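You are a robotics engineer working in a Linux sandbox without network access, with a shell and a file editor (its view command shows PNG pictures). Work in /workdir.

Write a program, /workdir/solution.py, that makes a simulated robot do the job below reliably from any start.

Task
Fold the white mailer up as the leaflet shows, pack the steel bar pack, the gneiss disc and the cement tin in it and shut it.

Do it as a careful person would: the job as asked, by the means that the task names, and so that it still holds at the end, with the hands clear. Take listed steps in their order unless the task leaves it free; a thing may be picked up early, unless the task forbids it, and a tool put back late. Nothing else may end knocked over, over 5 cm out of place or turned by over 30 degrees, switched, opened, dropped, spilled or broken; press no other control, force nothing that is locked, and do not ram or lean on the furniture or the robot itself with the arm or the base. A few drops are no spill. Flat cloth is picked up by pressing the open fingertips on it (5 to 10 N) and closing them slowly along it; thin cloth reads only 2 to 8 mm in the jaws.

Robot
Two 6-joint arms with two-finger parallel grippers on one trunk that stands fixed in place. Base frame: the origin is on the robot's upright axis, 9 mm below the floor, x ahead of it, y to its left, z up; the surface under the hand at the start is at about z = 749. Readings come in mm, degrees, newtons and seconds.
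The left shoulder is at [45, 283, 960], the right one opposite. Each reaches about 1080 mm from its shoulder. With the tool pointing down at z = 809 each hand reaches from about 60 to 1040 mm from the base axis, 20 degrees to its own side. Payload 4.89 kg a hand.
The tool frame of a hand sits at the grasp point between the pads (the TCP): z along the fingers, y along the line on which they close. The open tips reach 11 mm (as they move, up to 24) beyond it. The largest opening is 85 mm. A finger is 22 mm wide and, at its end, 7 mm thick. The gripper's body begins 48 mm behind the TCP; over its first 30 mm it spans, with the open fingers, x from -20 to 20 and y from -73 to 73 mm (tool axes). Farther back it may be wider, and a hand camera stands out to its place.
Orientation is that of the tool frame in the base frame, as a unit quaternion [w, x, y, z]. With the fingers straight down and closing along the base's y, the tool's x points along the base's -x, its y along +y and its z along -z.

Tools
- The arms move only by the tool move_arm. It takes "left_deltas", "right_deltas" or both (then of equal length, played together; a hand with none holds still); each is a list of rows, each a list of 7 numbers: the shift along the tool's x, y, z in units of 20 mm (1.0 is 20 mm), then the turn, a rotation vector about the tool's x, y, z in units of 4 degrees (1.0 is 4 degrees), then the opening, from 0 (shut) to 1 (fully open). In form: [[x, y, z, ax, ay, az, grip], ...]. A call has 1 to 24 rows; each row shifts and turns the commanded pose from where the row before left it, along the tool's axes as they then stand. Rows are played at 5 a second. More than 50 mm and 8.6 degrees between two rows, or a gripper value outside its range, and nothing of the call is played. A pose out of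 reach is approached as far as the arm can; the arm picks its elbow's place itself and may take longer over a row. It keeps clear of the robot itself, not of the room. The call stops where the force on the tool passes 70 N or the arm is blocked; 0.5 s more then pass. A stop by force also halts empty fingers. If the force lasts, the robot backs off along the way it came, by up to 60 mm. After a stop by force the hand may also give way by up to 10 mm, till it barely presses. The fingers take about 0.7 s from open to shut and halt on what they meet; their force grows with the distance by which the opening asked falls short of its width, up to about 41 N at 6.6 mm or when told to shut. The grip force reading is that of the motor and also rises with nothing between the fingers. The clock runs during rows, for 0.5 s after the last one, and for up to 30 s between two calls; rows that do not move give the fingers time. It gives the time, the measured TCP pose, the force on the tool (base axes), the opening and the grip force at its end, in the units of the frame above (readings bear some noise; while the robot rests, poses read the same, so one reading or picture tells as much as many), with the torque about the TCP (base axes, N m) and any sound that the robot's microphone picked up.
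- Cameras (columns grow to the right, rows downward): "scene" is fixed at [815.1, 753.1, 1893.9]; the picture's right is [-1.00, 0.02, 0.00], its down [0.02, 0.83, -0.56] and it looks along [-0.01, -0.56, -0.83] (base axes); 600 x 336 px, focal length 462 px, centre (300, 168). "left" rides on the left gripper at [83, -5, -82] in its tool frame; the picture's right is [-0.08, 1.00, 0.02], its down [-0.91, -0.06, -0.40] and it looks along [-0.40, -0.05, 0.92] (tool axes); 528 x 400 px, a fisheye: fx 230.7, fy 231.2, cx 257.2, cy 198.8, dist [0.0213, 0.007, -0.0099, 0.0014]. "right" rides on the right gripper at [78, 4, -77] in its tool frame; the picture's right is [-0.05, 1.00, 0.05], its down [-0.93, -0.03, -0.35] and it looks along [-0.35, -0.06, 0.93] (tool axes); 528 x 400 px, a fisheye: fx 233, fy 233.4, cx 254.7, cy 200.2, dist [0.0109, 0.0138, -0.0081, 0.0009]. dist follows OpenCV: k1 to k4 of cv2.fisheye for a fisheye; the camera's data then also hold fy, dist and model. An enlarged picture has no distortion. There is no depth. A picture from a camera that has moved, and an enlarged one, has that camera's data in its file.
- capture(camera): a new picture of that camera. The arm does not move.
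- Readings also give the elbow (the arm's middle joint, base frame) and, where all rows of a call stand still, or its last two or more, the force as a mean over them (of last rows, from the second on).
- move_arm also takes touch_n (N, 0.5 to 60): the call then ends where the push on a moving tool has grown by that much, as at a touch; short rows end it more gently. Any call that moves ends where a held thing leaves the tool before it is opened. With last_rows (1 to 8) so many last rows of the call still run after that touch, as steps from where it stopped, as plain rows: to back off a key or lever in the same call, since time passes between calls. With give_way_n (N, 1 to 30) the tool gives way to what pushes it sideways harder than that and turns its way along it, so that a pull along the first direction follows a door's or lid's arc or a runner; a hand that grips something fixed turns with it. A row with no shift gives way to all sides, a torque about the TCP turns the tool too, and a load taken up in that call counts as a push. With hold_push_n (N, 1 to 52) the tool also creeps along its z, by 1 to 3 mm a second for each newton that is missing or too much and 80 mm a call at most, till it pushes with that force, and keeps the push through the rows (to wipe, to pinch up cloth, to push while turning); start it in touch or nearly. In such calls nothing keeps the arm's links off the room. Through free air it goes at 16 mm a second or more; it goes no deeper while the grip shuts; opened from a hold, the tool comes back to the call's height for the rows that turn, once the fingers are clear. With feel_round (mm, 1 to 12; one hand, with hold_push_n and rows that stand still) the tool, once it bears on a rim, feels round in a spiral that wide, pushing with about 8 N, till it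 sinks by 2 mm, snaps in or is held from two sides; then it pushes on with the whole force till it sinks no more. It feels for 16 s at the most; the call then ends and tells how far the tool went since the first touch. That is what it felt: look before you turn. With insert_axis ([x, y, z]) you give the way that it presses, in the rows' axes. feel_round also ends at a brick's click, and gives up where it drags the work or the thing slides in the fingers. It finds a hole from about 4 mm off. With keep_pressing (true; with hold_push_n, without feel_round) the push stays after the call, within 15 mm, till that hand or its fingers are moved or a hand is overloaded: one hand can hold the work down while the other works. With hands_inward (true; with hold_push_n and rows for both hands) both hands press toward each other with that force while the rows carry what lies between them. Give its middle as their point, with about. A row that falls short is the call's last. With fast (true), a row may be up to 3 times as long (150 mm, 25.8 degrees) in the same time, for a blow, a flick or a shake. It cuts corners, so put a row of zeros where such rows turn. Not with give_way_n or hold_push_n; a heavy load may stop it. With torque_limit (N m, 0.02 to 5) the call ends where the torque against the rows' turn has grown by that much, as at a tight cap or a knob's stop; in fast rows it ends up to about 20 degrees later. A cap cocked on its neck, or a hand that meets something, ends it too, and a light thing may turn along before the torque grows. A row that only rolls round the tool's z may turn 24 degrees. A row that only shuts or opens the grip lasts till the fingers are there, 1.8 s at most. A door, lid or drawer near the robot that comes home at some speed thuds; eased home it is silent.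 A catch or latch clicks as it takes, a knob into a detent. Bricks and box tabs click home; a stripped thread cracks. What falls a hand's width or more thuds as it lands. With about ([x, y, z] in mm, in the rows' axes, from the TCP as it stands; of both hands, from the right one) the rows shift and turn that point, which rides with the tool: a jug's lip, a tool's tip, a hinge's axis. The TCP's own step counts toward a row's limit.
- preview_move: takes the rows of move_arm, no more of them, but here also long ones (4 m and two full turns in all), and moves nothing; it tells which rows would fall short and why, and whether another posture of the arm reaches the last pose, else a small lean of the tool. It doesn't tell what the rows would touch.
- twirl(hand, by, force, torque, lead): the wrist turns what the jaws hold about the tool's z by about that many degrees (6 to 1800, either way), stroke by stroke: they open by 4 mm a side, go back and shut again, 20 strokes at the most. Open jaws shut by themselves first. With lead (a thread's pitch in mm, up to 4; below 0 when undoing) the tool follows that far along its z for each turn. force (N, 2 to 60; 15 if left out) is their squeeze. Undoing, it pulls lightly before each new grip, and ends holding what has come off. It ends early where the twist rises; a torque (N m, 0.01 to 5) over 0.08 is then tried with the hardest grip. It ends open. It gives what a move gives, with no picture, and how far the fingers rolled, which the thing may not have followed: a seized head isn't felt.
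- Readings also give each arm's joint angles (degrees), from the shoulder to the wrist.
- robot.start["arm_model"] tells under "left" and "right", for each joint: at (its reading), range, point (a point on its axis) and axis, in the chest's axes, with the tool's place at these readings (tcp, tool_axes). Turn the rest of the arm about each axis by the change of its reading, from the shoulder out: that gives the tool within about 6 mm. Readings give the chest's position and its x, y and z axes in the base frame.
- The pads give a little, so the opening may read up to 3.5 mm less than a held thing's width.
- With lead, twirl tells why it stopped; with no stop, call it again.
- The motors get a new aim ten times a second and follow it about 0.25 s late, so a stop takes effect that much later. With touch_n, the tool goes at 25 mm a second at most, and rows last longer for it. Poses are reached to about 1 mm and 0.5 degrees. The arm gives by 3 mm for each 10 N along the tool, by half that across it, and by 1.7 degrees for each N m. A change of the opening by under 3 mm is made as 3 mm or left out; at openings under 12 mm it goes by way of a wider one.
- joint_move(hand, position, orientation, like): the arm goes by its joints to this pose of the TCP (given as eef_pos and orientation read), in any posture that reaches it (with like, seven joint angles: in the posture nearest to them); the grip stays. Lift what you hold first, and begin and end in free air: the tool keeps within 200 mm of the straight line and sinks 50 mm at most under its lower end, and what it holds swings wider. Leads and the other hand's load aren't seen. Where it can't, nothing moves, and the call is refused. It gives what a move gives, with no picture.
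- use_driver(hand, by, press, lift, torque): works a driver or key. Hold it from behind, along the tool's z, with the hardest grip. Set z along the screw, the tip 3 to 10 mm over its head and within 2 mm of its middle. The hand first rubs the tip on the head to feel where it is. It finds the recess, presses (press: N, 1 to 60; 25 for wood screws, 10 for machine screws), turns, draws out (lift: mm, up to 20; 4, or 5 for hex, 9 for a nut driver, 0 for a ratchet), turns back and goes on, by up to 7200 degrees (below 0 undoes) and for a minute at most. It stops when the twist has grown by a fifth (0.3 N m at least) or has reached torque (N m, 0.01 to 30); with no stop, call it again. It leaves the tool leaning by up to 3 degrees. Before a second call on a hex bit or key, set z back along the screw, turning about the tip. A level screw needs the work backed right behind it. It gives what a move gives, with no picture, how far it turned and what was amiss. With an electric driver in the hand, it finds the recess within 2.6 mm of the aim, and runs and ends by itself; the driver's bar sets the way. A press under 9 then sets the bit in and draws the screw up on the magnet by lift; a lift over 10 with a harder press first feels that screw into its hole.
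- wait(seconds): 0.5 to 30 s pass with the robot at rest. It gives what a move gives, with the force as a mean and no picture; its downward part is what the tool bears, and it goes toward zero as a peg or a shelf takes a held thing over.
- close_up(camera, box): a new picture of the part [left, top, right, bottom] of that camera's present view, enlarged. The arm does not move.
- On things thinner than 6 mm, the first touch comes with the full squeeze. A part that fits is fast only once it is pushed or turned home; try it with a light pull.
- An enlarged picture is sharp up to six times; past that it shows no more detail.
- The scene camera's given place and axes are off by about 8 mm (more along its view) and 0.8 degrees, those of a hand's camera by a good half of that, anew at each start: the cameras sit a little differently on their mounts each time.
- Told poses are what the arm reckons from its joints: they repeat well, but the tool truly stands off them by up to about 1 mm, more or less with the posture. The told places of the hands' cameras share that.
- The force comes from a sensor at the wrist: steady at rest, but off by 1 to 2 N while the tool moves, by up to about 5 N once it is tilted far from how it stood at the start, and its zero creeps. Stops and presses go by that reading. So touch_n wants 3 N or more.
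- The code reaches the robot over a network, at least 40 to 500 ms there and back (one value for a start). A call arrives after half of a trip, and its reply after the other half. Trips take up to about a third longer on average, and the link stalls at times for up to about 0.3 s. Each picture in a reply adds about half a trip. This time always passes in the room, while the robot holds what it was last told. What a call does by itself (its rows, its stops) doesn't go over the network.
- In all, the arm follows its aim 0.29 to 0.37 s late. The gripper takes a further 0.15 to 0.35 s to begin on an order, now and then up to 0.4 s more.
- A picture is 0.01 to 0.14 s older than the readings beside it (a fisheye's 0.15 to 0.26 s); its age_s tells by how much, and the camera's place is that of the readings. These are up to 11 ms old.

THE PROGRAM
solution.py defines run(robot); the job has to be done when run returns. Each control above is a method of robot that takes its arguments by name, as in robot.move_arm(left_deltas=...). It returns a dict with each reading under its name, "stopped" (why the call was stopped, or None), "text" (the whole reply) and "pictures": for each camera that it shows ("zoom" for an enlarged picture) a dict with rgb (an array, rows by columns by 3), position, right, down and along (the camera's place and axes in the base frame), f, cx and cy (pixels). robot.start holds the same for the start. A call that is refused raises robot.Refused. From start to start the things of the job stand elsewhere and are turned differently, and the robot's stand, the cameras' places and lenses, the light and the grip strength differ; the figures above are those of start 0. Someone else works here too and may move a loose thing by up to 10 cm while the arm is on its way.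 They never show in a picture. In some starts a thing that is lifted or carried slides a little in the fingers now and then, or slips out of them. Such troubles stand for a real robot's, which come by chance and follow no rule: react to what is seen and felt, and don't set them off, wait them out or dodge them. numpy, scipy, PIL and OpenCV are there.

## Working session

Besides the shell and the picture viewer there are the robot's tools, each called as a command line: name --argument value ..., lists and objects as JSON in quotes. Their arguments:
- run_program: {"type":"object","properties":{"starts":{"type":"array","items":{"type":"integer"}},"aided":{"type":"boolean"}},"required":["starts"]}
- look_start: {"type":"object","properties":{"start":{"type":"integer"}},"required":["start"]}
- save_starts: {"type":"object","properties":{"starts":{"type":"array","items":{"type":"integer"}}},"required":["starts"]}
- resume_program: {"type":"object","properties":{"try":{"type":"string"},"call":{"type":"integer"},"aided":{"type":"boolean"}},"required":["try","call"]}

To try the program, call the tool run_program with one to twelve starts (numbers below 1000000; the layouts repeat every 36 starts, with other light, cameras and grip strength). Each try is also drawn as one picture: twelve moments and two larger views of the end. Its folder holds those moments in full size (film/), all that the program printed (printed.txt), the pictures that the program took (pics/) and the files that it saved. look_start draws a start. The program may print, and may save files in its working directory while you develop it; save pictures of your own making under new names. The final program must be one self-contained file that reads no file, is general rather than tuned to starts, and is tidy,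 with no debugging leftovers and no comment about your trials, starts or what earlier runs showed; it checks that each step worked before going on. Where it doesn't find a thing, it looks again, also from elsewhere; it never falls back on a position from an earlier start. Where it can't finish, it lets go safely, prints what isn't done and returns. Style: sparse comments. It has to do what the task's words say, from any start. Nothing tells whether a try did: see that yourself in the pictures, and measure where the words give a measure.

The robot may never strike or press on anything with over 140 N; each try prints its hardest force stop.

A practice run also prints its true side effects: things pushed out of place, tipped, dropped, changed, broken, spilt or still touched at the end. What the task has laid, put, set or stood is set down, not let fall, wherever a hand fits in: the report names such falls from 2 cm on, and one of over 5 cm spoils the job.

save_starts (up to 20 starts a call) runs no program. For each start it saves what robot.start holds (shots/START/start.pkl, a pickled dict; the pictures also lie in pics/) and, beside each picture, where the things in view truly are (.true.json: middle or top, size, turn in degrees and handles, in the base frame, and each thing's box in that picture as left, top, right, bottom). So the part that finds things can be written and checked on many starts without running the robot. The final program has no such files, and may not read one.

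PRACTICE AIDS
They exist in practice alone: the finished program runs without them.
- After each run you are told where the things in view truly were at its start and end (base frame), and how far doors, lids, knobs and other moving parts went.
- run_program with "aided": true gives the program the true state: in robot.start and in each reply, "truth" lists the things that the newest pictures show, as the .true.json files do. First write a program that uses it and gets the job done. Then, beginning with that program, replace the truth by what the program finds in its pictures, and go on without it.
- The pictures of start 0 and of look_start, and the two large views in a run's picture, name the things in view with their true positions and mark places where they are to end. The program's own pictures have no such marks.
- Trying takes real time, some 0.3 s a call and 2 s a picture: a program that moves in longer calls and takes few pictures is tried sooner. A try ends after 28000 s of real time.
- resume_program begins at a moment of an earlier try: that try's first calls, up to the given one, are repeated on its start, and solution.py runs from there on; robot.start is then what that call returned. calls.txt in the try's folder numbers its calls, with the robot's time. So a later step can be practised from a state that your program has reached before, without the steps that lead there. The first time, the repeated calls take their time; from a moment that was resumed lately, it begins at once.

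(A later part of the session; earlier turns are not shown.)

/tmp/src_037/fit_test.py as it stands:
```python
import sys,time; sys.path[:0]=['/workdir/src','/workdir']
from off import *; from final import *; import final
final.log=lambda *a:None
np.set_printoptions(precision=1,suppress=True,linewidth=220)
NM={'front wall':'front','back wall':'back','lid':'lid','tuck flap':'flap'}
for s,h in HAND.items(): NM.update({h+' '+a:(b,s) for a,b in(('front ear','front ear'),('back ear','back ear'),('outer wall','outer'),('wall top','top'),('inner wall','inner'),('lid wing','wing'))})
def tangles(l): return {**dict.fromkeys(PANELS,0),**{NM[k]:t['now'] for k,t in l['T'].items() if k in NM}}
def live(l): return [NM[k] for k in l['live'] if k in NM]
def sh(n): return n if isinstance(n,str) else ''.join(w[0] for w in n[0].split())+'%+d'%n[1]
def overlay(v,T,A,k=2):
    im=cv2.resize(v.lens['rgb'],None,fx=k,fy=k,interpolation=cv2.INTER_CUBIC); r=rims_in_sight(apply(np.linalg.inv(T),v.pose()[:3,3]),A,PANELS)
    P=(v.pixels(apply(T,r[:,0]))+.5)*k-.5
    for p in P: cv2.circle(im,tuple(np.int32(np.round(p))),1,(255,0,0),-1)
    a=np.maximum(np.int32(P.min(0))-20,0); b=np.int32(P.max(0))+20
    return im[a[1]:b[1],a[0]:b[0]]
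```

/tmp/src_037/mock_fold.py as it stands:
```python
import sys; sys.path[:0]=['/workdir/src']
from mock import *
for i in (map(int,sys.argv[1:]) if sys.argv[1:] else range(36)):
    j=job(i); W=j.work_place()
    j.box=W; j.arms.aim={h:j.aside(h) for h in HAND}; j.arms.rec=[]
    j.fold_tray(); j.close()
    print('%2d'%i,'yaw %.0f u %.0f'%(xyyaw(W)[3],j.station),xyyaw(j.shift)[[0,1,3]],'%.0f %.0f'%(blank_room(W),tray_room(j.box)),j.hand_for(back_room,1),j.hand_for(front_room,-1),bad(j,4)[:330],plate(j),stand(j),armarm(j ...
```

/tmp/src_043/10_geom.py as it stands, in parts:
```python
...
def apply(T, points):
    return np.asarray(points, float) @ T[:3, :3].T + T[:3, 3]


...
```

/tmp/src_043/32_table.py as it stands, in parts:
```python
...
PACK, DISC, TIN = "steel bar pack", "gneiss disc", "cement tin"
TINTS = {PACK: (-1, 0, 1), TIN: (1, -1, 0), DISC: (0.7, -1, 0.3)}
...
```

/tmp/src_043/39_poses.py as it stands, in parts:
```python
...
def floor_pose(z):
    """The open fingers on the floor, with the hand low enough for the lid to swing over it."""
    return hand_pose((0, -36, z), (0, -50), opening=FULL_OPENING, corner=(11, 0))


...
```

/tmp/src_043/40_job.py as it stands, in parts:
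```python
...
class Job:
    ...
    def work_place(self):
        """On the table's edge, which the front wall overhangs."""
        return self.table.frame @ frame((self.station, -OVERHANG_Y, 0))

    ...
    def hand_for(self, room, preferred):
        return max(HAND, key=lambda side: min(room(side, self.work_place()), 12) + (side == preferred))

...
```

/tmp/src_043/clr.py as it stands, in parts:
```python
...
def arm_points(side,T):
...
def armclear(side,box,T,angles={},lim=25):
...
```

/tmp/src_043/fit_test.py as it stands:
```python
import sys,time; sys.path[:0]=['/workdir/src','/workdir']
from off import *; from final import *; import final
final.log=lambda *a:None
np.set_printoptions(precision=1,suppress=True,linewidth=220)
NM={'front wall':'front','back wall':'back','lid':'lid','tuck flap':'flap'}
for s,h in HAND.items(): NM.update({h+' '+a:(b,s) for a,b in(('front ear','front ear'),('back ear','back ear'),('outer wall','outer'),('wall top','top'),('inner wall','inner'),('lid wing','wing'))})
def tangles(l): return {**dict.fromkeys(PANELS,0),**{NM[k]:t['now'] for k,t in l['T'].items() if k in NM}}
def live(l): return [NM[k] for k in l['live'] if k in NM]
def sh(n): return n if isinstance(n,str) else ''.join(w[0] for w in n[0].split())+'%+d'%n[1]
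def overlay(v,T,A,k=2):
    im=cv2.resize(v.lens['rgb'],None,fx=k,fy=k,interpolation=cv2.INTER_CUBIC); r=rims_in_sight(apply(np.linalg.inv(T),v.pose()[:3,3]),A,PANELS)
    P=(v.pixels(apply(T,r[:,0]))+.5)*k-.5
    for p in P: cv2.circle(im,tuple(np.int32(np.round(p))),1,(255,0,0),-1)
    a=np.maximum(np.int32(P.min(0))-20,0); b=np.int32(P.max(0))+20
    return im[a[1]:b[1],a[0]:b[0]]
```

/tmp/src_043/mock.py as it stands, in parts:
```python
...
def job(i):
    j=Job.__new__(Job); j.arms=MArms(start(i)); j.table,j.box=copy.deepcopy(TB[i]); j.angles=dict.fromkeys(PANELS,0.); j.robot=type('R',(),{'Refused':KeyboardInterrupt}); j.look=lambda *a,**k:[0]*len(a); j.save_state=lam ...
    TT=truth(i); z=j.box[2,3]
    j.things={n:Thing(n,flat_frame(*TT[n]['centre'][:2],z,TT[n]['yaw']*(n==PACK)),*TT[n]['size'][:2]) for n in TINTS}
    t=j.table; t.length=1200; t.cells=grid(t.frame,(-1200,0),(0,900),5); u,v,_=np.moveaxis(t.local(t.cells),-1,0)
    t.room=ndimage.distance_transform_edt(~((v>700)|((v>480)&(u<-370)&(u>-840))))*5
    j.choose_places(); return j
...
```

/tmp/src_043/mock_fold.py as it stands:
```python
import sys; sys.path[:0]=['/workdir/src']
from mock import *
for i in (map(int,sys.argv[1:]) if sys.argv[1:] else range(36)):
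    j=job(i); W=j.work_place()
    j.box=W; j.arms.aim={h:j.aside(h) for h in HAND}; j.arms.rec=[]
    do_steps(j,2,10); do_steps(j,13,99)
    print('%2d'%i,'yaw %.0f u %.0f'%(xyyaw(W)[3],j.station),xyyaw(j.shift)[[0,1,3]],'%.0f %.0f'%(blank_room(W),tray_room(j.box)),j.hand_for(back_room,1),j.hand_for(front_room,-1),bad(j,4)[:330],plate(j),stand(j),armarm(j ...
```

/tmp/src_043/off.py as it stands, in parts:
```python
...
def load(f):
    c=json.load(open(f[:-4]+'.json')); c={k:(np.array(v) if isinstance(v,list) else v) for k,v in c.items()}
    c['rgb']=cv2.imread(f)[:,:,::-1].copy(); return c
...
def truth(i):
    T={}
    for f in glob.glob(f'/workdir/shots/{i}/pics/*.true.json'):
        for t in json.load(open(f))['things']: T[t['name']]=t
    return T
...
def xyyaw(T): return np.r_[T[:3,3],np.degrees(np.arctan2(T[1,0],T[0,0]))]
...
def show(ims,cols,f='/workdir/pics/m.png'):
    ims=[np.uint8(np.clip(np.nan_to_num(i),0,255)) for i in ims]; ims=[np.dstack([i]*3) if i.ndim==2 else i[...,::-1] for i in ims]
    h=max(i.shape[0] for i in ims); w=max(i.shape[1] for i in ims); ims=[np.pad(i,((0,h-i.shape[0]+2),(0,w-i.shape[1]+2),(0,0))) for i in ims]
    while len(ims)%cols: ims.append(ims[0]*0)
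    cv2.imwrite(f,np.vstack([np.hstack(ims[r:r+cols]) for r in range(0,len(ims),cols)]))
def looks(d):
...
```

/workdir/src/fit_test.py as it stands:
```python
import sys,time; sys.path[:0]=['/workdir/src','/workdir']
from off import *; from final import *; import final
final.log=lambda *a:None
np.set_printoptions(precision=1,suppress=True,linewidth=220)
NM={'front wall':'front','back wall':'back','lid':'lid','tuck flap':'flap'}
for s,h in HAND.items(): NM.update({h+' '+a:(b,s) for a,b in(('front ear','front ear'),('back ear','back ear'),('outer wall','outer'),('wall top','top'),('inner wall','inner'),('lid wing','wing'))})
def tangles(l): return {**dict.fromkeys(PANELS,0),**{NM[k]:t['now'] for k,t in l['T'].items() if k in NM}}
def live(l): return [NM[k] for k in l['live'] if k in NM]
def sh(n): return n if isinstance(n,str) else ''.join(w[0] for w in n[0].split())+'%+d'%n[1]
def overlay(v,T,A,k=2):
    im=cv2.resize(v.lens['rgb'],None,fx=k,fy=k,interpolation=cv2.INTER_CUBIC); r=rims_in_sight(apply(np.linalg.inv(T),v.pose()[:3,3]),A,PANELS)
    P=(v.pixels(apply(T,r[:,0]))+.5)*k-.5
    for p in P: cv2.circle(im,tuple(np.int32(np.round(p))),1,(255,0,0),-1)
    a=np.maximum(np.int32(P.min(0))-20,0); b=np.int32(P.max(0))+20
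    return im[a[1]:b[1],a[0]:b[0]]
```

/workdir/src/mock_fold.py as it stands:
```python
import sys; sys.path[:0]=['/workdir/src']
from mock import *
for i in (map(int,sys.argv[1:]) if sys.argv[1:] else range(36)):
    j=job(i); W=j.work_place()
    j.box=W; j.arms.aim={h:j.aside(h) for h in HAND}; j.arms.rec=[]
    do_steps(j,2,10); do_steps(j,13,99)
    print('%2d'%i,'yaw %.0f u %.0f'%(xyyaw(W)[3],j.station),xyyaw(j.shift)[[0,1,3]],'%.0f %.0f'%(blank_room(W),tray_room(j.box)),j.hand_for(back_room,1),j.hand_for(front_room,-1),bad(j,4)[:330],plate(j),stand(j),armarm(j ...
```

```bash
cd /workdir && cat > /tmp/a.py <<'E'
import sys; sys.path[:0]=['/workdir/src']
from fit_test import *
ims=[]
for run in ('043_start29','043_start1','043_start14'):
    L=looks(run)
    for l in L:
        if l['tag']=='look_in':
            inv=np.linalg.inv(l['true'])
            print(run,l['n'],[(n[:5],apply(inv,(*l['T'][n]['centre'],))[:3].round(1).tolist(),l['T'][n]['size']) for n in TINTS if n in l['T'] and abs(apply(inv,(*l['T'][n]['centre'],))[:2]).max()<110])
            last=l
            if run.endswith('29') and l['n'] in (264,): ims.append(cv2.resize(l['V'][0].lens['rgb'][60:330,90:430],None,fx=2,fy=2))
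    ims.append(cv2.resize(last['V'][0].lens['rgb'][60:330,90:430],None,fx=2,fy=2))
show(ims,2)
E
python3 /tmp/a.py; sed -n 262,268p runs/043_start29/calls.txt | cut -c1-400; python3 - <<'E'
import sys; sys.path[:0]=['/workdir/src','/workdir']
from off import *
for i in range(36):
    T=truth(i); print(i,[T[n]['size'] for n in ("steel bar pack", "gneiss disc", "cement tin")])
E
```

```text
043_start29 233 [('steel', [-25.5, 6.2, 11.3], [76.0, 49.0, 17.0])]
043_start29 241 [('steel', [-50.4, 4.5, 11.3], [76.0, 49.0, 17.0])]
043_start29 264 [('steel', [-50.4, 4.5, 11.3], [76.0, 49.0, 17.0]), ('gneis', [28.5, -20.1, 12.3], [54.0, 54.0, 19.0])]
043_start29 271 [('steel', [-50.5, 5.5, 11.3], [76.0, 49.0, 17.0]), ('gneis', [28.5, -20.1, 12.3], [54.0, 54.0, 19.0])]
043_start29 278 [('steel', [-50.5, 5.5, 11.3], [76.0, 49.0, 17.0]), ('gneis', [28.5, -20.1, 12.3], [54.0, 54.0, 19.0])]
043_start29 285 [('steel', [-50.5, 5.5, 11.3], [76.0, 49.0, 17.0]), ('gneis', [28.5, -20.1, 12.3], [54.0, 54.0, 19.0])]
043_start29 292 [('steel', [-50.5, 5.5, 11.3], [76.0, 49.0, 17.0]), ('gneis', [28.5, -20.1, 12.3], [54.0, 54.0, 19.0])]
043_start29 315 [('steel', [-50.5, 5.5, 11.3], [76.0, 49.0, 17.0]), ('cemen', [9.9, 29.8, 12.3], [54.0, 54.0, 18.0]), ('gneis', [28.6, -22.1, 12.3], [54.0, 54.0, 19.0])]
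043_start1 278 [('steel', [27.9, 5.7, 11.2], [74.0, 48.0, 18.0])]
043_start1 286 [('steel', [-52.7, 5.3, 11.2], [74.0, 48.0, 18.0])]
043_start1 309 [('steel', [-52.7, 5.3, 11.2], [74.0, 48.0, 18.0]), ('gneis', [29.0, -20.2, 12.2], [55.0, 55.0, 19.0])]
043_start1 317 [('steel', [-52.7, 5.3, 11.2], [74.0, 48.0, 18.0]), ('gneis', [52.8, -21.5, 12.2], [55.0, 55.0, 19.0])]
043_start1 340 [('steel', [-52.7, 5.3, 11.2], [74.0, 48.0, 18.0]), ('cemen', [19.5, 26.3, 12.2], [50.0, 50.0, 19.0]), ('gneis', [52.8, -21.5, 12.2], [55.0, 55.0, 19.0])]
043_start14 219 [('steel', [-25.8, 4.8, 12.9], [67.0, 43.0, 18.0])]
043_start14 227 [('steel', [-54.2, 5.0, 12.9], [67.0, 43.0, 18.0])]
043_start14 235 [('steel', [-56.4, 4.5, 12.9], [67.0, 43.0, 18.0])]
043_start14 259 [('steel', [-56.4, 4.5, 12.9], [67.0, 43.0, 18.0]), ('gneis', [25.9, -17.7, 11.9], [56.0, 56.0, 18.0])]
043_start14 267 [('steel', [-56.4, 4.5, 12.9], [67.0, 43.0, 18.0]), ('gneis', [50.4, -20.9, 11.9], [56.0, 56.0, 18.0])]
043_start14 291 [('steel', [-56.4, 4.5, 12.9], [67.0, 43.0, 18.0]), ('cemen', [17.0, 26.7, 11.9], [52.0, 52.0, 17.0]), ('gneis', [50.4, -20.9, 11.9], [56.0, 56.0, 18.0])]
262 481.1 s wait
263 481.2 s capture
264 481.2 s capture
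265 483.5 s move_arm
266 485.2 s move_arm
267 486.3 s move_arm
268 487.6 s move_arm
0 [[72.0, 46.0, 17.0], [52.0, 52.0, 19.0], [54.0, 54.0, 18.0]]
1 [[74.0, 48.0, 18.0], [55.0, 55.0, 19.0], [50.0, 50.0, 19.0]]
2 [[67.0, 43.0, 16.0], [51.0, 51.0, 19.0], [55.0, 55.0, 18.0]]
3 [[72.0, 46.0, 16.0], [58.0, 58.0, 17.0], [50.0, 50.0, 18.0]]
4 [[70.0, 45.0, 16.0], [53.0, 53.0, 19.0], [54.0, 54.0, 19.0]]
5 [[74.0, 48.0, 18.0], [58.0, 58.0, 17.0], [51.0, 51.0, 18.0]]
6 [[75.0, 48.0, 17.0], [55.0, 55.0, 18.0], [56.0, 56.0, 17.0]]
7 [[70.0, 45.0, 16.0], [53.0, 53.0, 17.0], [51.0, 51.0, 18.0]]
8 [[69.0, 44.0, 18.0], [56.0, 56.0, 17.0], [54.0, 54.0, 18.0]]
9 [[69.0, 45.0, 18.0], [57.0, 57.0, 18.0], [53.0, 53.0, 19.0]]
10 [[66.0, 43.0, 18.0], [57.0, 57.0, 19.0], [49.0, 49.0, 19.0]]
11 [[70.0, 45.0, 17.0], [52.0, 52.0, 18.0], [50.0, 50.0, 19.0]]
12 [[69.0, 44.0, 17.0], [51.0, 51.0, 18.0], [48.0, 48.0, 18.0]]
13 [[68.0, 44.0, 18.0], [57.0, 57.0, 19.0], [53.0, 53.0, 19.0]]
14 [[67.0, 43.0, 18.0], [56.0, 56.0, 18.0], [52.0, 52.0, 17.0]]
15 [[71.0, 46.0, 17.0], [56.0, 56.0, 17.0], [52.0, 52.0, 18.0]]
16 [[68.0, 43.0, 16.0], [58.0, 58.0, 18.0], [56.0, 56.0, 19.0]]
17 [[69.0, 44.0, 17.0], [52.0, 52.0, 17.0], [49.0, 49.0, 18.0]]
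18 [[73.0, 47.0, 17.0], [51.0, 51.0, 18.0], [54.0, 54.0, 17.0]]
19 [[73.0, 47.0, 18.0], [51.0, 51.0, 19.0], [49.0, 49.0, 19.0]]
20 [[70.0, 45.0, 16.0], [50.0, 50.0, 18.0], [53.0, 53.0, 17.0]]
21 [[66.0, 43.0, 16.0], [50.0, 50.0, 17.0], [53.0, 53.0, 19.0]]
22 [[70.0, 45.0, 17.0], [54.0, 54.0, 19.0], [51.0, 51.0, 18.0]]
23 [[65.0, 42.0, 18.0], [53.0, 53.0, 18.0], [53.0, 53.0, 19.0]]
24 [[74.0, 48.0, 16.0], [56.0, 56.0, 19.0], [56.0, 56.0, 18.0]]
25 [[70.0, 45.0, 18.0], [50.0, 50.0, 19.0], [53.0, 53.0, 18.0]]
26 [[67.0, 43.0, 18.0], [57.0, 57.0, 19.0], [55.0, 55.0, 17.0]]
27 [[71.0, 46.0, 16.0], [52.0, 52.0, 17.0], [55.0, 55.0, 17.0]]
28 [[69.0, 45.0, 17.0], [56.0, 56.0, 18.0], [49.0, 49.0, 19.0]]
29 [[76.0, 49.0, 17.0], [54.0, 54.0, 19.0], [54.0, 54.0, 18.0]]
30 [[72.0, 46.0, 17.0], [50.0, 50.0, 19.0], [54.0, 54.0, 18.0]]
31 [[73.0, 47.0, 17.0], [57.0, 57.0, 19.0], [48.0, 48.0, 17.0]]
32 [[73.0, 47.0, 16.0], [53.0, 53.0, 19.0], [52.0, 52.0, 17.0]]
33 [[67.0, 43.0, 17.0], [57.0, 57.0, 19.0], [53.0, 53.0, 19.0]]
34 [[70.0, 45.0, 16.0], [50.0, 50.0, 17.0], [56.0, 56.0, 17.0]]
35 [[74.0, 48.0, 16.0], [57.0, 57.0, 17.0], [55.0, 55.0, 17.0]]
```

View /workdir/pics/m.png

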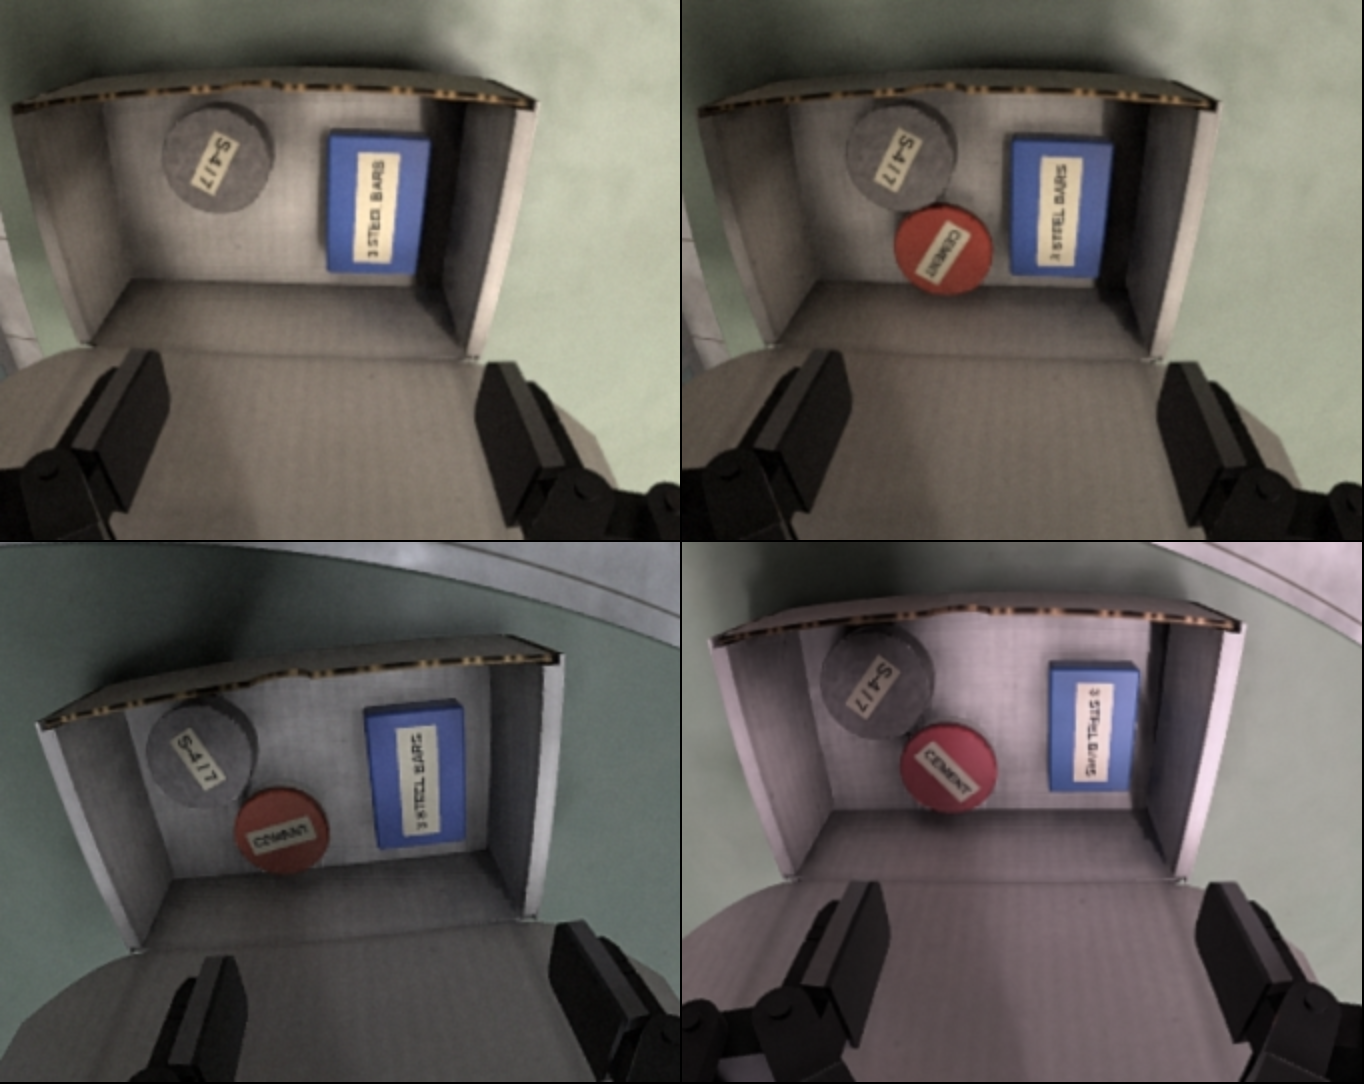

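```bash
cd /workdir && sed -n 78,140p runs/043_start1/log.txt | sed 's/  */ /g' | cut -c1-190; sed -n 249,270p runs/043_start1/calls.txt | tr '\n' ';'; sed -n 210,218p runs/043_start1/log.txt | sed 's/  */ /g' | cut -c1-190; sed -n 43,49p runs/043_start29/log.txt | sed 's/  */ /g' | cut -c1-190;  cat > /tmp/a.py <<'E'
import sys; sys.path[:0]=['/workdir/src']
from fit_test import *
for run in ('043_start29','043_start1'):
    for l in looks(run):
        if 195<l['n']<275 and l['tag']!='look_in': print(run,l['n'],l['tag'],l['T'][PACK]['centre'],l['T'][PACK]['yaw'])
E
python3 /tmp/a.py
```

```text
164 376.6 tamp l[-100 0 66] e0 w0 F[0 0 1] r[220 -69 171] e0 w0 F[0 0 0] box [0 0 1 0] bw=89 fw=89 liw=91 low=90 lwt=88 l=1 rfe=92 tf=2
== state 8 call 165
-- 8 rolling the right wall over
168 387.1 pinched l[-50 -60 40] e1 w3 F[-1 1 1] r[220 -69 171] e0 w0 F[0 0 0] box [-1 2 1 0] bw=89 fw=90 liw=91 low=90 lwt=88 l=1 rbe=90 rfe=92 tf=2
170 389.7 lifted l[-53 -61 56] e1 w3 F[-1 2 0] r[220 -70 171] e0 w0 F[0 0 0] box [-1 0 0 5] bw=89 fw=90 liw=91 low=90 lwt=88 l=1 rfe=92
172 394.9 lowered l[-51 -61 40] e1 w3 F[-2 1 0] r[230 -7 6] e1 w0 F[ 0 -1 0] box [-1 1 1 0] bw=89 fw=90 liw=91 low=90 lwt=88 rbe=90 rfe=92 riw=4 row=8 rwt=4
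175 401.8 level l[-51 -60 40] e1 w3 F[-3 1 -1] r[83 0 72] e1 w53 F[1 0 2] box [-1 1 1 0] fw=90 liw=91 low=90 lwt=88 l=1 rbe=90 rfe=92 riw=12 row=90 rwt=72
177 405.4 near l[-50 -60 40] e1 w3 F[ 0 1 -1] r[94 0 21] e2 w35 F[-3 0 5] box [-1 1 1 0] bw=89 fw=90 liw=91 low=90 lwt=88 rbe=90 rfe=91 riw=60 row=90 rwt=99
179 410.2 righted l[-50 -60 40] e2 w3 F[ 1 2 -1] r[99 -1 21] e1 w9 F[-4 0 3] box [-1 2 1 0] bw=89 fw=90 liw=91 low=90 lwt=88 rbe=90 rfe=90 riw=116 row=90 rwt=64
180 411.6 lean l[-50 -60 40] e1 w3 F[0 4 0] r[99 1 23] e3 w12 F[ 0 -2 5] box [-1 3 1 1] bw=89 fw=90 liw=91 low=90 lwt=88 rbe=90 rfe=90 riw=105 row=90 rwt=75
 >> 181 heard: click, click
181 412.9 lean l[-50 -60 40] e1 w3 F[-1 3 0] r[101 1 22] e3 w14 F[ 0 -2 4] box [-1 3 1 1] bw=89 fw=90 liw=91 low=90 lwt=88 rbe=90 rfe=90 riw=100 row=90 rwt=80
 >> 182 right hand out of reach, approached as far as the arm can: row 1 (row 1: the arm can't take that pose from this posture; short by 0.0 mm and 3.0 degrees)
!! failed: a move was out of reach
 ~~ drift right [-1.7 -1.2 1.7] 0.18
 fits 0.38 0.38 {'lid': -2, 'flap': 9, ('outer', 1): 57}
190 426.7 inspected l[-220 -73 170] e0 w0 F[-1 1 0] r[221 -69 168] e0 w0 F[0 0 0] box [-1 -1 1 0] fw=90 liw=91 low=90 lwt=88 l=1 riw=100 row=90 rwt=80 tf=1
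!! not folded
193 438.1 pinched l[-50 -61 40] e1 w3 F[-1 1 0] r[221 -69 168] e0 w0 F[0 0 0] box [-1 1 0 0] bw=89 fw=90 liw=91 low=90 lwt=88 riw=100 row=90 rwt=80
195 440.6 lifted l[-54 -61 56] e1 w3 F[-1 1 0] r[221 -68 168] e0 w0 F[0 0 0] box [-1 0 1 5] bw=89 fw=90 liw=91 low=90 lwt=88 riw=100 row=90 rwt=80
197 445.6 lowered l[-50 -61 40] e1 w3 F[-2 1 0] r[229 -7 7] e0 w0 F[0 0 0] box [-1 1 1 0] bw=89 fw=90 liw=91 low=90 lwt=88 riw=100 row=90 rwt=80
200 452.5 level l[-50 -61 40] e1 w3 F[-1 1 1] r[84 0 71] e0 w52 F[0 1 0] box [-1 1 1 0] bw=89 fw=90 liw=91 low=90 lwt=88 riw=100 row=90 rwt=80
202 456.1 near l[-50 -61 40] e1 w3 F[-1 1 0] r[95 0 18] e0 w34 F[0 1 0] box [-1 1 1 0] bw=89 fw=90 liw=91 low=90 lwt=88 riw=100 row=90 rwt=80
204 461.0 righted l[-50 -61 40] e1 w3 F[1 1 0] r[99 0 20] e1 w10 F[-2 0 0] box [-1 2 1 0] bw=89 fw=90 liw=91 low=90 lwt=88 riw=102 row=90 rwt=78
205 462.4 lean l[-50 -60 41] e1 w3 F[-1 4 2] r[100 1 22] e2 w12 F[ 1 -1 3] box [-1 2 1 1] bw=89 fw=90 liw=91 low=90 lwt=88 riw=101 row=90 rwt=79
206 463.6 lean l[-50 -60 41] e1 w3 F[-2 4 2] r[101 1 22] e3 w14 F[-1 -1 3] box [-1 2 1 1] bw=90 fw=90 liw=91 low=90 lwt=88 riw=99 row=90 rwt=81
207 464.8 lean l[-50 -60 41] e1 w3 F[-1 4 2] r[102 2 23] e3 w16 F[-1 -2 4] box [-1 2 1 1] bw=90 fw=90 liw=91 low=90 lwt=88 riw=97 row=90 rwt=83
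208 466.0 lean l[-50 -60 41] e1 w3 F[-2 4 2] r[103 2 23] e3 w18 F[ 0 -1 4] box [-1 2 1 1] bw=90 fw=90 liw=91 low=90 lwt=88 riw=95 row=90 rwt=85
209 467.2 lean l[-50 -60 41] e1 w3 F[-2 4 1] r[103 2 23] e4 w20 F[ 2 -2 5] box [-1 2 1 1] bw=90 fw=90 liw=91 low=90 lwt=88 riw=94 row=90 rwt=87
213 473.3 righted l[-50 -61 40] e1 w3 F[1 2 1] r[100 0 20] e1 w10 F[-2 0 0] box [0 1 1 0] bw=90 fw=90 liw=91 low=90 lwt=88 riw=94 row=90 rwt=87
214 474.7 lean l[-50 -61 41] e1 w3 F[-1 3 2] r[100 1 22] e2 w12 F[ 1 -1 3] box [-1 2 1 1] bw=90 fw=90 liw=91 low=90 lwt=88 riw=93 row=90 rwt=88
215 475.9 lean l[-50 -61 41] e1 w3 F[-2 3 2] r[101 1 23] e3 w14 F[-1 -2 4] box [-1 2 1 1] bw=90 fw=90 liw=91 low=90 lwt=88 riw=91 row=90 rwt=89
216 477.1 lean l[-50 -60 41] e1 w3 F[-1 3 2] r[102 2 22] e3 w16 F[-1 -2 4] box [-1 2 1 1] bw=90 fw=90 liw=91 low=90 lwt=88 riw=90 row=90 rwt=91
217 478.4 lean l[-50 -60 41] e1 w3 F[-2 4 2] r[103 2 23] e4 w18 F[-1 -2 4] box [-1 2 1 1] bw=90 fw=90 liw=91 low=90 lwt=88 riw=88 row=90 rwt=92
218 479.6 lean l[-50 -60 41] e1 w3 F[-1 4 2] r[104 2 23] e4 w20 F[ 1 -1 5] box [-1 2 1 1] bw=90 fw=90 liw=91 low=90 lwt=88 riw=87 row=90 rwt=94
222 485.9 righted l[-50 -61 41] e1 w3 F[2 2 2] r[100 0 20] e0 w10 F[-3 0 0] box [0 1 1 1] bw=90 fw=90 liw=91 low=90 lwt=88 riw=88 row=90 rwt=93
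223 487.2 lean l[-50 -60 41] e1 w3 F[0 4 3] r[100 2 22] e2 w12 F[ 1 -1 3] box [0 2 1 1] bw=90 fw=90 liw=91 low=90 lwt=88 riw=87 row=90 rwt=93
224 488.4 lean l[-50 -60 41] e1 w3 F[0 4 3] r[101 1 23] e3 w14 F[-1 -1 3] box [-1 2 1 1] bw=90 fw=90 liw=91 low=90 lwt=88 riw=86 row=90 rwt=94
225 489.7 lean l[-50 -60 41] e1 w3 F[-1 5 2] r[102 2 23] e3 w16 F[-1 -1 5] box [-1 2 1 1] bw=90 fw=90 liw=91 low=90 lwt=88 riw=86 row=90 rwt=94
226 490.9 lean l[-50 -60 41] e1 w3 F[-1 4 2] r[103 2 23] e4 w18 F[ 0 -2 5] box [-1 2 1 1] bw=90 fw=90 liw=91 low=90 lwt=88 riw=86 row=90 rwt=94
227 492.1 lean l[-50 -60 41] e1 w3 F[-1 4 2] r[104 2 24] e5 w20 F[ 1 -2 5] box [-1 2 1 1] bw=90 fw=90 liw=91 low=90 lwt=88 riw=86 row=90 rwt=94
 fits 0.64 0.64 {'lid': -1, 'flap': 7, ('outer', 1): 90}
238 508.1 inspected l[-219 -72 170] e1 w0 F[0 1 0] r[220 -71 170] e1 w0 F[0 1 0] box [ 0 -1 1 0] fw=90 liw=91 low=90 lwt=88 riw=87 row=90 rwt=93 tf=1
== state 9 call 238
-- 9 pressing its tabs home
 >> 240 touch
240 515.6 tamp l[-220 -72 170] e0 w0 F[0 0 0] r[99 1 66] e0 w0 F[1 1 2] box [ 0 -1 1 0] bw=90 fw=90 liw=91 lwt=88 riw=87 row=90 rwt=93 tf=1
 >> 243 touch
243 522.0 tamp l[-101 0 66] e0 w0 F[0 0 2] r[220 -71 170] e0 w0 F[0 0 0] box [ 0 -1 1 0] bw=90 fw=90 liw=91 low=90 lwt=88 riw=87 rwt=93 tf=1
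== state 10 call 244
-- 10 packing the steel bar pack
 spot steel bar pack [0.42]
 thing steel bar pack err [0.5 0.6] size [71.1 47.6] [74. 48. 18.] yaw err 0
 >> 252 stopped in row 2 (right hand): the held thing left the tool; the commanded pose is now the measured one
!! failed: a thing slipped from the fingers
 >> 253 touch
 spot steel bar pack [0.32]
 spot steel bar pack [0.44]
 thing steel bar pack err [-0. 0.4] size [71.5 47.7] [74. 48. 18.] yaw err -0
 >> 271 touch
271 570.9 set down l[-223 -70 184] e0 w85 F[-1 1 0] r[27 5 9] e0 w48 F[0 0 1] box [ 0 -1 1 0] bw=90 fw=90 liw=91 low=90 lwt=88 riw=87 row=90 rwt=93
 top fit 0.83
 spot steel bar pack [0.43]
249 531.8 s move_arm;250 534.0 s move_arm;251 536.5 s move_arm;252 538.0 s move_arm;253 539.9 s move_arm;254 542.1 s move_arm;255 544.3 s move_arm;256 546.4 s move_arm;257 547.8 s wait;258 548.1 s capture;259 548.6 s capture;260 549.1 s capture;261 551.3 s move_arm;262 552.7 s wait;263 553.1 s capture;264 553.6 s capture;265 556.3 s move_arm;266 558.5 s move_arm;267 560.9 s move_arm;268 562.3 s move_arm;269 566.4 s move_arm;270 568.4 s move_arm;411 866.0 tuck 51 73 l[-109 0 63] e0 w0 F[ 1 -2 19] r[ 15 -34 117] e1 w71 F[ 1 -2 1] box [0 1 0 0] bw=90 fw=90 llw=95 low=90 lwt=88 l=52 rlw=96 row=90 rwt=93 tf=70
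412 867.7 tuck 52 95 l[-109 0 63] e0 w0 F[ 1 -2 20] r[ 15 -22 104] e1 w71 F[-2 -3 2] box [0 1 0 0] bw=90 fw=90 llw=95 low=90 lwt=88 l=53 rlw=96 row=90 rwt=93 tf=91
413 870.0 tuck 53 116 l[-109 0 63] e0 w0 F[ 1 -2 19] r[15 -7 98] e2 w73 F[ 1 -1 5] box [0 1 0 0] bw=88 fw=90 llw=95 low=90 lwt=88 l=54 rlw=96 row=90 rwt=93 tf=113
414 872.1 tuck 62 116 l[-109 0 63] e0 w0 F[ 1 -1 19] r[ 15 -11 86] e2 w73 F[ 0 -1 4] box [0 1 0 0] bw=89 fw=90 llw=95 low=90 lwt=88 l=62 rlw=96 row=90 rwt=93 tf=114
415 873.5 tuck 68 111 l[-109 0 63] e0 w0 F[ 1 -2 19] r[ 15 -16 80] e2 w73 F[ 0 -2 4] box [0 1 0 0] bw=89 fw=90 llw=95 low=90 lwt=88 l=67 rlw=96 row=90 rwt=93 tf=109
 >> 416 stopped in row 2 (right hand): the held thing left the tool; the commanded pose is now the measured one
416 875.2 over l[-109 0 63] e0 w0 F[ 1 -2 20] r[ 15 -32 76] e0 w70 F[0 2 0] box [0 1 0 0] bw=91 fw=90 llw=95 low=90 lwt=88 l=79 rlw=96 row=90 rwt=93 tf=98
417 877.3 near l[-109 0 63] e0 w0 F[ 1 -1 19] r[ 15 -69 70] e1 w70 F[0 3 2] box [0 1 0 0] bw=91 fw=89 llw=95 low=90 lwt=88 l=87 rlw=96 row=90 rwt=92 tf=93
 >> 418 touch
 75 129.4 tipped l[-109 284 25] e1 w0 F[-1 -1 0] r[ 0 -121 -6] e2 w85 F[0 1 3] box [ 0 -4 0 13] fw=-4
 78 135.3 pressed l[-68 264 24] e1 w0 F[-2 -1 0] r[ 0 -29 11] e0 w86 F[ 5 3 34] box [ 1 -2 -1 0] bw=9 fw=1 l=7
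 80 148.1 held l[ 1 24 34] e6 w0 F[-3 8 11] r[ 0 -29 11] e0 w86 F[ 2 5 34] box [ 2 -3 -1 0] bw=140 fw=1 lbe=-11 l=-12 rbe=-11
 >> 81 the right forearm leant on something, up to 4 N
 fits 0.69 0.69 {'front': 2, ('front ear', 1): -2, ('front ear', -1): -2, 'back': 81, 'lid': -3, 'flap': 14, ('wing', 1): 0, ('wing', -1): 2, ('back ear', 1): -1, ('back ear', -1): 1}
 88 160.3 inspected l[-220 -75 170] e1 w0 F[0 0 0] r[219 -63 170] e1 w0 F[0 0 0] box [ 0 -2 0 0] 
== state 3 call 88
043_start29 203 pick [811.0, 108.0, 749.0] 16.0
043_start29 214 recover [811.0, 106.0, 749.0] 17.0
043_start29 218 pick [811.0, 106.0, 749.0] 17.0
043_start29 246 inspect [486.0, 163.0, 752.0] 176.0
043_start29 250 pick [486.0, 163.0, 752.0] 176.0
043_start1 238 inspect [457.0, -246.0, 752.0] -174.0
043_start1 248 pick [457.0, -246.0, 752.0] -174.0
043_start1 260 recover [461.0, -245.0, 752.0] -171.0
043_start1 264 pick [461.0, -245.0, 752.0] -171.0
```

```bash
cd /workdir && ./build.sh && time python3 src/mock_fold.py 29 35 27 28 7 2 15 30 | cut -c1-330; cat src/clr.py | sed -n 25,67p; grep -i 'side effect\|lean' -r runs/043_start29/printed.txt
```

```text
29 yaw -100 u -185 [ 0. 69.  5.] 2 16 -1 1 fold_ears:1441l/near 2 fold_ears:1442l/near 3 raise_fro:1427r.hand/plate -4 raise_fro:1428r.hand/plate 9 raise_bac:1397r.hand/plate 14  
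35 yaw -99 u -240 [ 0. 39.  5.] 6 16 -1 1    
27 yaw -101 u -285 [ 0. 39.  5.] 8 17 -1 1    
28 yaw -97 u -250 [ 0. 29.  5.] 5 16 -1 1    
 7 yaw -97 u -240 [ 0. 19.  5.] 7 17 -1 1    
 2 yaw -98 u -305 [0. 9. 5.] 10 18 -1 1    
15 yaw -103 u -300 [0. 0. 0.] 16 15 -1 1    
30 yaw -105 u -270 [-10.   0.   0.] 18 16 -1 1    
    cr=((a[:,1]>q[:,None,1])!=(a[:,1]+e[:,1]>q[:,None,1]))&(q[:,None,0]<a[:,0]+e[:,0]*(q[:,None,1]-a[:,1])/(e[:,1]+1e-12))
    d=np.where(cr.sum(1)%2==1,-d,d); h=abs(q[:,2]-1.5)-1.5
    return np.where((d<0)&(h<0),d,np.hypot(np.maximum(d,0),np.maximum(h,0)))
def clear(T,w=0,angles={},tilt=None,lim=12):
    """parts nearer than lim to panels; negative = how far inside the outline it pierces"""
    F=panel_frames(angles); out=[]
    for n,p in parts(w).items():
        p=apply(T,p)
        if p[:,2].min()<lim/2 and not n.startswith(('pad','bak')): out.append('%s/table %.0f'%(n,p[:,2].min()))
        for k,(_,_,_,poly) in PANELS.items():
            M=F[k] if tilt is None else tilt@F[k]
            q=apply(np.linalg.inv(M),p); q=q[abs(q[:,2]-1.5)<lim+2]
            if len(q):
                d=dist(poly,q).min()
                if d<lim: out.append('%s/%s %.0f'%(n,k if isinstance(k,str) else k[0]+'%+d'%k[1],d))
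    return ', '.join(out)
def between(A,wa,B,wb):
    from scipy.spatial import cKDTree
    return min((cKDTree(apply(A,p)).query(apply(B,q)[::3])[0].min().round(),n,m) for n,p in parts(wa).items() for m,q in parts(wb).items())
def seesaw(a,edge=-80):
    R=turn(X,a); p=vec(0,edge,0); return frame(p-R@p,R)
def arm_points(side,T):
    m=vec(1,-side,1); z=T[:3,2]*m; wr=T[:3,3]*m-242.1*z-vec(60,420,960)
    hd=bearing(wr)+np.degrees(np.arcsin(133.9/np.hypot(*wr[:2]))); out=vec(cos(hd),sin(hd),0); ac=np.cross(Z,out); link=unit(np.cross(z,ac))
    e=wr-100*link; r,h=e@out,e[2]
    el=np.degrees(np.arccos(np.clip((r*r+h*h-425**2-392.3**2)/(2*425*392.3),-1,1)))
    sh=np.degrees(np.arctan2(r,h)-np.arctan2(392.3*sin(el),425+392.3*cos(el)))
    E=425*(sin(sh)*out+cos(sh)*Z); w1=e+127*ac
    caps={'w3':(wr-20*z,wr+100*z,40),'w2':(e-20*link,wr,40),'w1':(w1+45*ac,e,42),'wb':(w1,w1,58),'fore':(E-7*ac,w1,40),'elbow':(E-20*ac,E-150*ac,58),'upper':(-138*ac,E-138*ac,52)}
    return {k:((a+vec(60,420,960))*m,(b+vec(60,420,960))*m,r) for k,(a,b,r) in caps.items()}
def armclear(side,box,T,angles={},lim=25):
    F=panel_frames(angles); out=[]
    for n,(a,b,r) in arm_points(side,box@T).items():
        p=apply(np.linalg.inv(box),np.linspace(a,b,40))
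        for k,(_,_,_,poly) in PANELS.items():
            d=max(dist(poly,apply(np.linalg.inv(F[k]),p)).min(),0)-r
            if d<lim: out.append('%s/%s %.0f'%(n,k if isinstance(k,str) else k[0]+'%+d'%k[1],d))
        if p[:,2].min()-r<lim and n[0]=='w': out.append('%s/table %.0f'%(n,p[:,2].min()-r))
    return ', '.join(out)
def armarm(box,A,B):
    P=arm_points(1,box@A); Q=arm_points(-1,box@B)
    return min((np.linalg.norm(np.linspace(a,b,30)[:,None]-np.linspace(c,d,30),axis=-1).min().round()-r-q,n,m) for n,(a,b,r) in P.items() for m,(c,d,q) in Q.items())
TRAY={'front':90,'back':90,**{(n,s):90 for n in('front ear','back ear','outer','top','inner') for s in(1,-1)}}
real	0m29.724s
user	0m29.806s
sys	0m0.104s
```

```bash
cd /workdir && cat > /tmp/a.py <<'E'
import sys; sys.path[:0]=['/workdir/src']
from mock import *
for i in (29,35,27,28,7,2,15,30):
    j=job(i); W=j.work_place(); h=-j.hand_for(back_room,1)
    if i in(29,35):
        s=pickle.load(open(f'/workdir/runs/043_start{i}/state_2.pkl','rb')); print('actual',xyyaw(s['box']),s['station'],'mock',xyyaw(W)); W=s['box']
    T=W@floor_pose(3)
    def d(p):
        q=np.c_[p[:,0]-175,p[:,2]-797]; return (np.linalg.norm(np.maximum(q,0),axis=1)+np.minimum(q.max(1),0)).min()
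    P=clr.arm_points(h,T)
    print(i,h,{n:round(d(np.linspace(a,b,20))-r) for n,(a,b,r) in P.items()},P['wb'][0],P['w2'][0],P['elbow'][0],room_parts(h,T))
    print('   ',[clr.armclear(h,W,floor_pose(3),{'back':a}) for a in (100,120,130,140)])
E
python3 /tmp/a.py; sed -n 76,84p runs/043_start29/calls.txt; grep -n -B3 -A6 'pressed' runs/043_start35/log.txt | sed 's/  */ /g' | cut -c1-190
```

```text
actual [ 404.  114.  741. -100.] -185.0 mock [ 407.  119.  741. -100.]
29 1 {'w3': 56, 'w2': 41, 'w1': 45, 'wb': 62, 'fore': 80, 'elbow': 388, 'upper': 111} [258.  11. 884.] [135.  49. 878.] [ 178. -125. 1243.] [ 93.  52.  64.  99.  32. 109.  18.  11.]
    ['', 'w1/wing+1 20', 'w1/lid 11, w1/flap 13, w1/wing+1 0, wb/lid 19, wb/flap 8, wb/wing+1 21', 'w3/flap 9, w1/lid 10, w1/flap 2, w1/wing+1 -1, wb/lid 5, wb/flap -14, wb/wing+1 9, fore/lid 23, fore/flap 4']
actual [441. 135. 733. -97.] -235.0 mock [435. 129. 733. -99.]
35 1 {'w3': 73, 'w2': 23, 'w1': 29, 'wb': 76, 'fore': 94, 'elbow': 369, 'upper': 111} [289.  22. 868.] [168.  66. 860.] [ 200. -117. 1224.] [ 89.  56.  60.  95.  34. 116.   9.  15.]
    ['', '', 'w1/wing+1 11, wb/flap 21', 'w3/flap 9, w1/lid 18, w1/flap 11, w1/wing+1 3, wb/lid 14, wb/flap -4, wb/wing+1 16, fore/flap 14']
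27 1 {'w3': 76, 'w2': 30, 'w1': 35, 'wb': 80, 'fore': 98, 'elbow': 375, 'upper': 111} [290.  17. 874.] [169.  61. 867.] [ 199. -122. 1230.] [ 90.  55.  61.  98.  33. 111.  13.  16.]
    ['', 'w1/wing+1 25', 'w1/lid 17, w1/flap 18, w1/wing+1 4, wb/lid 24, wb/flap 13', 'w3/flap 9, w1/lid 13, w1/flap 5, w1/wing+1 0, wb/lid 8, wb/flap -10, wb/wing+1 11, fore/flap 8']
28 1 {'w3': 82, 'w2': 34, 'w1': 40, 'wb': 81, 'fore': 99, 'elbow': 379, 'upper': 111} [288.  18. 879.] [167.  62. 871.] [ 197. -124. 1234.] [ 90.  55.  62.  95.  35. 116.  15.  14.]
    ['', '', 'w1/wing+1 13, wb/flap 23', 'w3/flap 9, w1/lid 19, w1/flap 12, w1/wing+1 4, wb/lid 15, wb/flap -3, wb/wing+1 17, fore/flap 15']
7 1 {'w3': 92, 'w2': 36, 'w1': 43, 'wb': 91, 'fore': 109, 'elbow': 379, 'upper': 111} [298.  17. 881.] [178.  63. 873.] [ 202. -127. 1234.] [ 89.  56.  62.  95.  35. 117.  15.  16.]
    ['', '', 'w1/wing+1 15, wb/flap 25', 'w3/flap 9, w1/lid 20, w1/flap 14, w1/wing+1 5, wb/lid 16, wb/flap -1, wb/wing+1 18, fore/flap 17']
2 1 {'w3': 97, 'w2': 34, 'w1': 42, 'wb': 97, 'fore': 115, 'elbow': 374, 'upper': 111} [307.  21. 878.] [188.  69. 870.] [ 208. -125. 1229.] [ 87.  58.  61.  96.  35. 117.  15.  17.]
    ['', '', 'w1/wing+1 14, wb/flap 24', 'w3/flap 9, w1/lid 20, w1/flap 13, w1/wing+1 5, wb/lid 16, wb/flap -2, wb/wing+1 18, fore/flap 16']
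15 1 {'w3': 114, 'w2': 45, 'w1': 54, 'wb': 118, 'fore': 136, 'elbow': 371, 'upper': 111} [329.  24. 881.] [212.  76. 874.] [ 219. -128. 1226.] [ 85.  60.  61. 100.  34. 114.  20.  21.]
    ['', '', 'w1/lid 22, w1/flap 23, w1/wing+1 8, wb/flap 18', 'w3/flap 9, w1/lid 16, w1/flap 8, w1/wing+1 2, wb/lid 11, wb/flap -7, wb/wing+1 14, fore/flap 11']
30 1 {'w3': 116, 'w2': 48, 'w1': 57, 'wb': 122, 'fore': 140, 'elbow': 368, 'upper': 111} [335.  28. 881.] [217.  80. 874.] [ 221. -127. 1223.] [ 84.  61.  60. 103.  33. 111.  22.  22.]
    ['', 'w1/wing+1 23', 'w1/lid 15, w1/flap 17, w1/wing+1 3, wb/lid 22, wb/flap 11, wb/wing+1 24', 'w3/flap 9, w1/lid 12, w1/flap 4, w1/wing+1 -0, wb/lid 8, wb/flap -11, wb/wing+1 11, fore/flap 7']
76 130.7 s move_arm
77 133.6 s move_arm
78 135.3 s move_arm
79 140.6 s move_arm
80 148.1 s wait
81 153.9 s move_arm
82 154.8 s move_arm
83 156.1 s move_arm
84 159.2 s move_arm
40-== state 2 call 72
41--- 2 raising the back wall
42- 76 151.8 tipped l[-110 285 24] e1 w0 F[ 2 1 -1] r[ -1 -120 -6] e2 w86 F[0 0 5] box [ 1 -4 0 16] fw=-4
43: 79 158.4 pressed l[-68 263 24] e1 w0 F[ 0 1 -1] r[ 0 -28 11] e0 w86 F[10 3 33] box [ 3 -1 -1 0] bw=9 fw=1 l=7
44- 81 171.7 held l[ 0 24 33] e6 w0 F[-1 8 9] r[ 0 -28 11] e0 w86 F[ 7 1 36] box [ 3 -1 -1 0] bw=142 fw=1 lbe=-17 l=-8 rbe=-17 tf=-1
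45- fits 0.66 0.66 {'front': 1, ('front ear', 1): -3, ('front ear', -1): -3, 'back': 81, 'lid': 0, 'flap': 5, ('wing', 1): 2, ('wing', -1): 2, ('back ear', 1): 0, ('back ear', -1): -3}
46- 89 183.1 inspected l[-221 -75 170] e1 w0 F[0 0 0] r[218 -65 170] e0 w0 F[0 0 0] box [-1 -1 1 0] rbe=-5
47-== state 3 call 89
48--- 3 raising the front wall
49- 94 206.5 held l[-29 15 3] e1 w0 F[ 0 -3 33] r[ 39 -29 26] e4 w0 F[ -1 -12 7] box [-1 1 1 0] bw=81 fw=146 lbe=-5 lfe=-26 rbe=-5 rfe=-26
```

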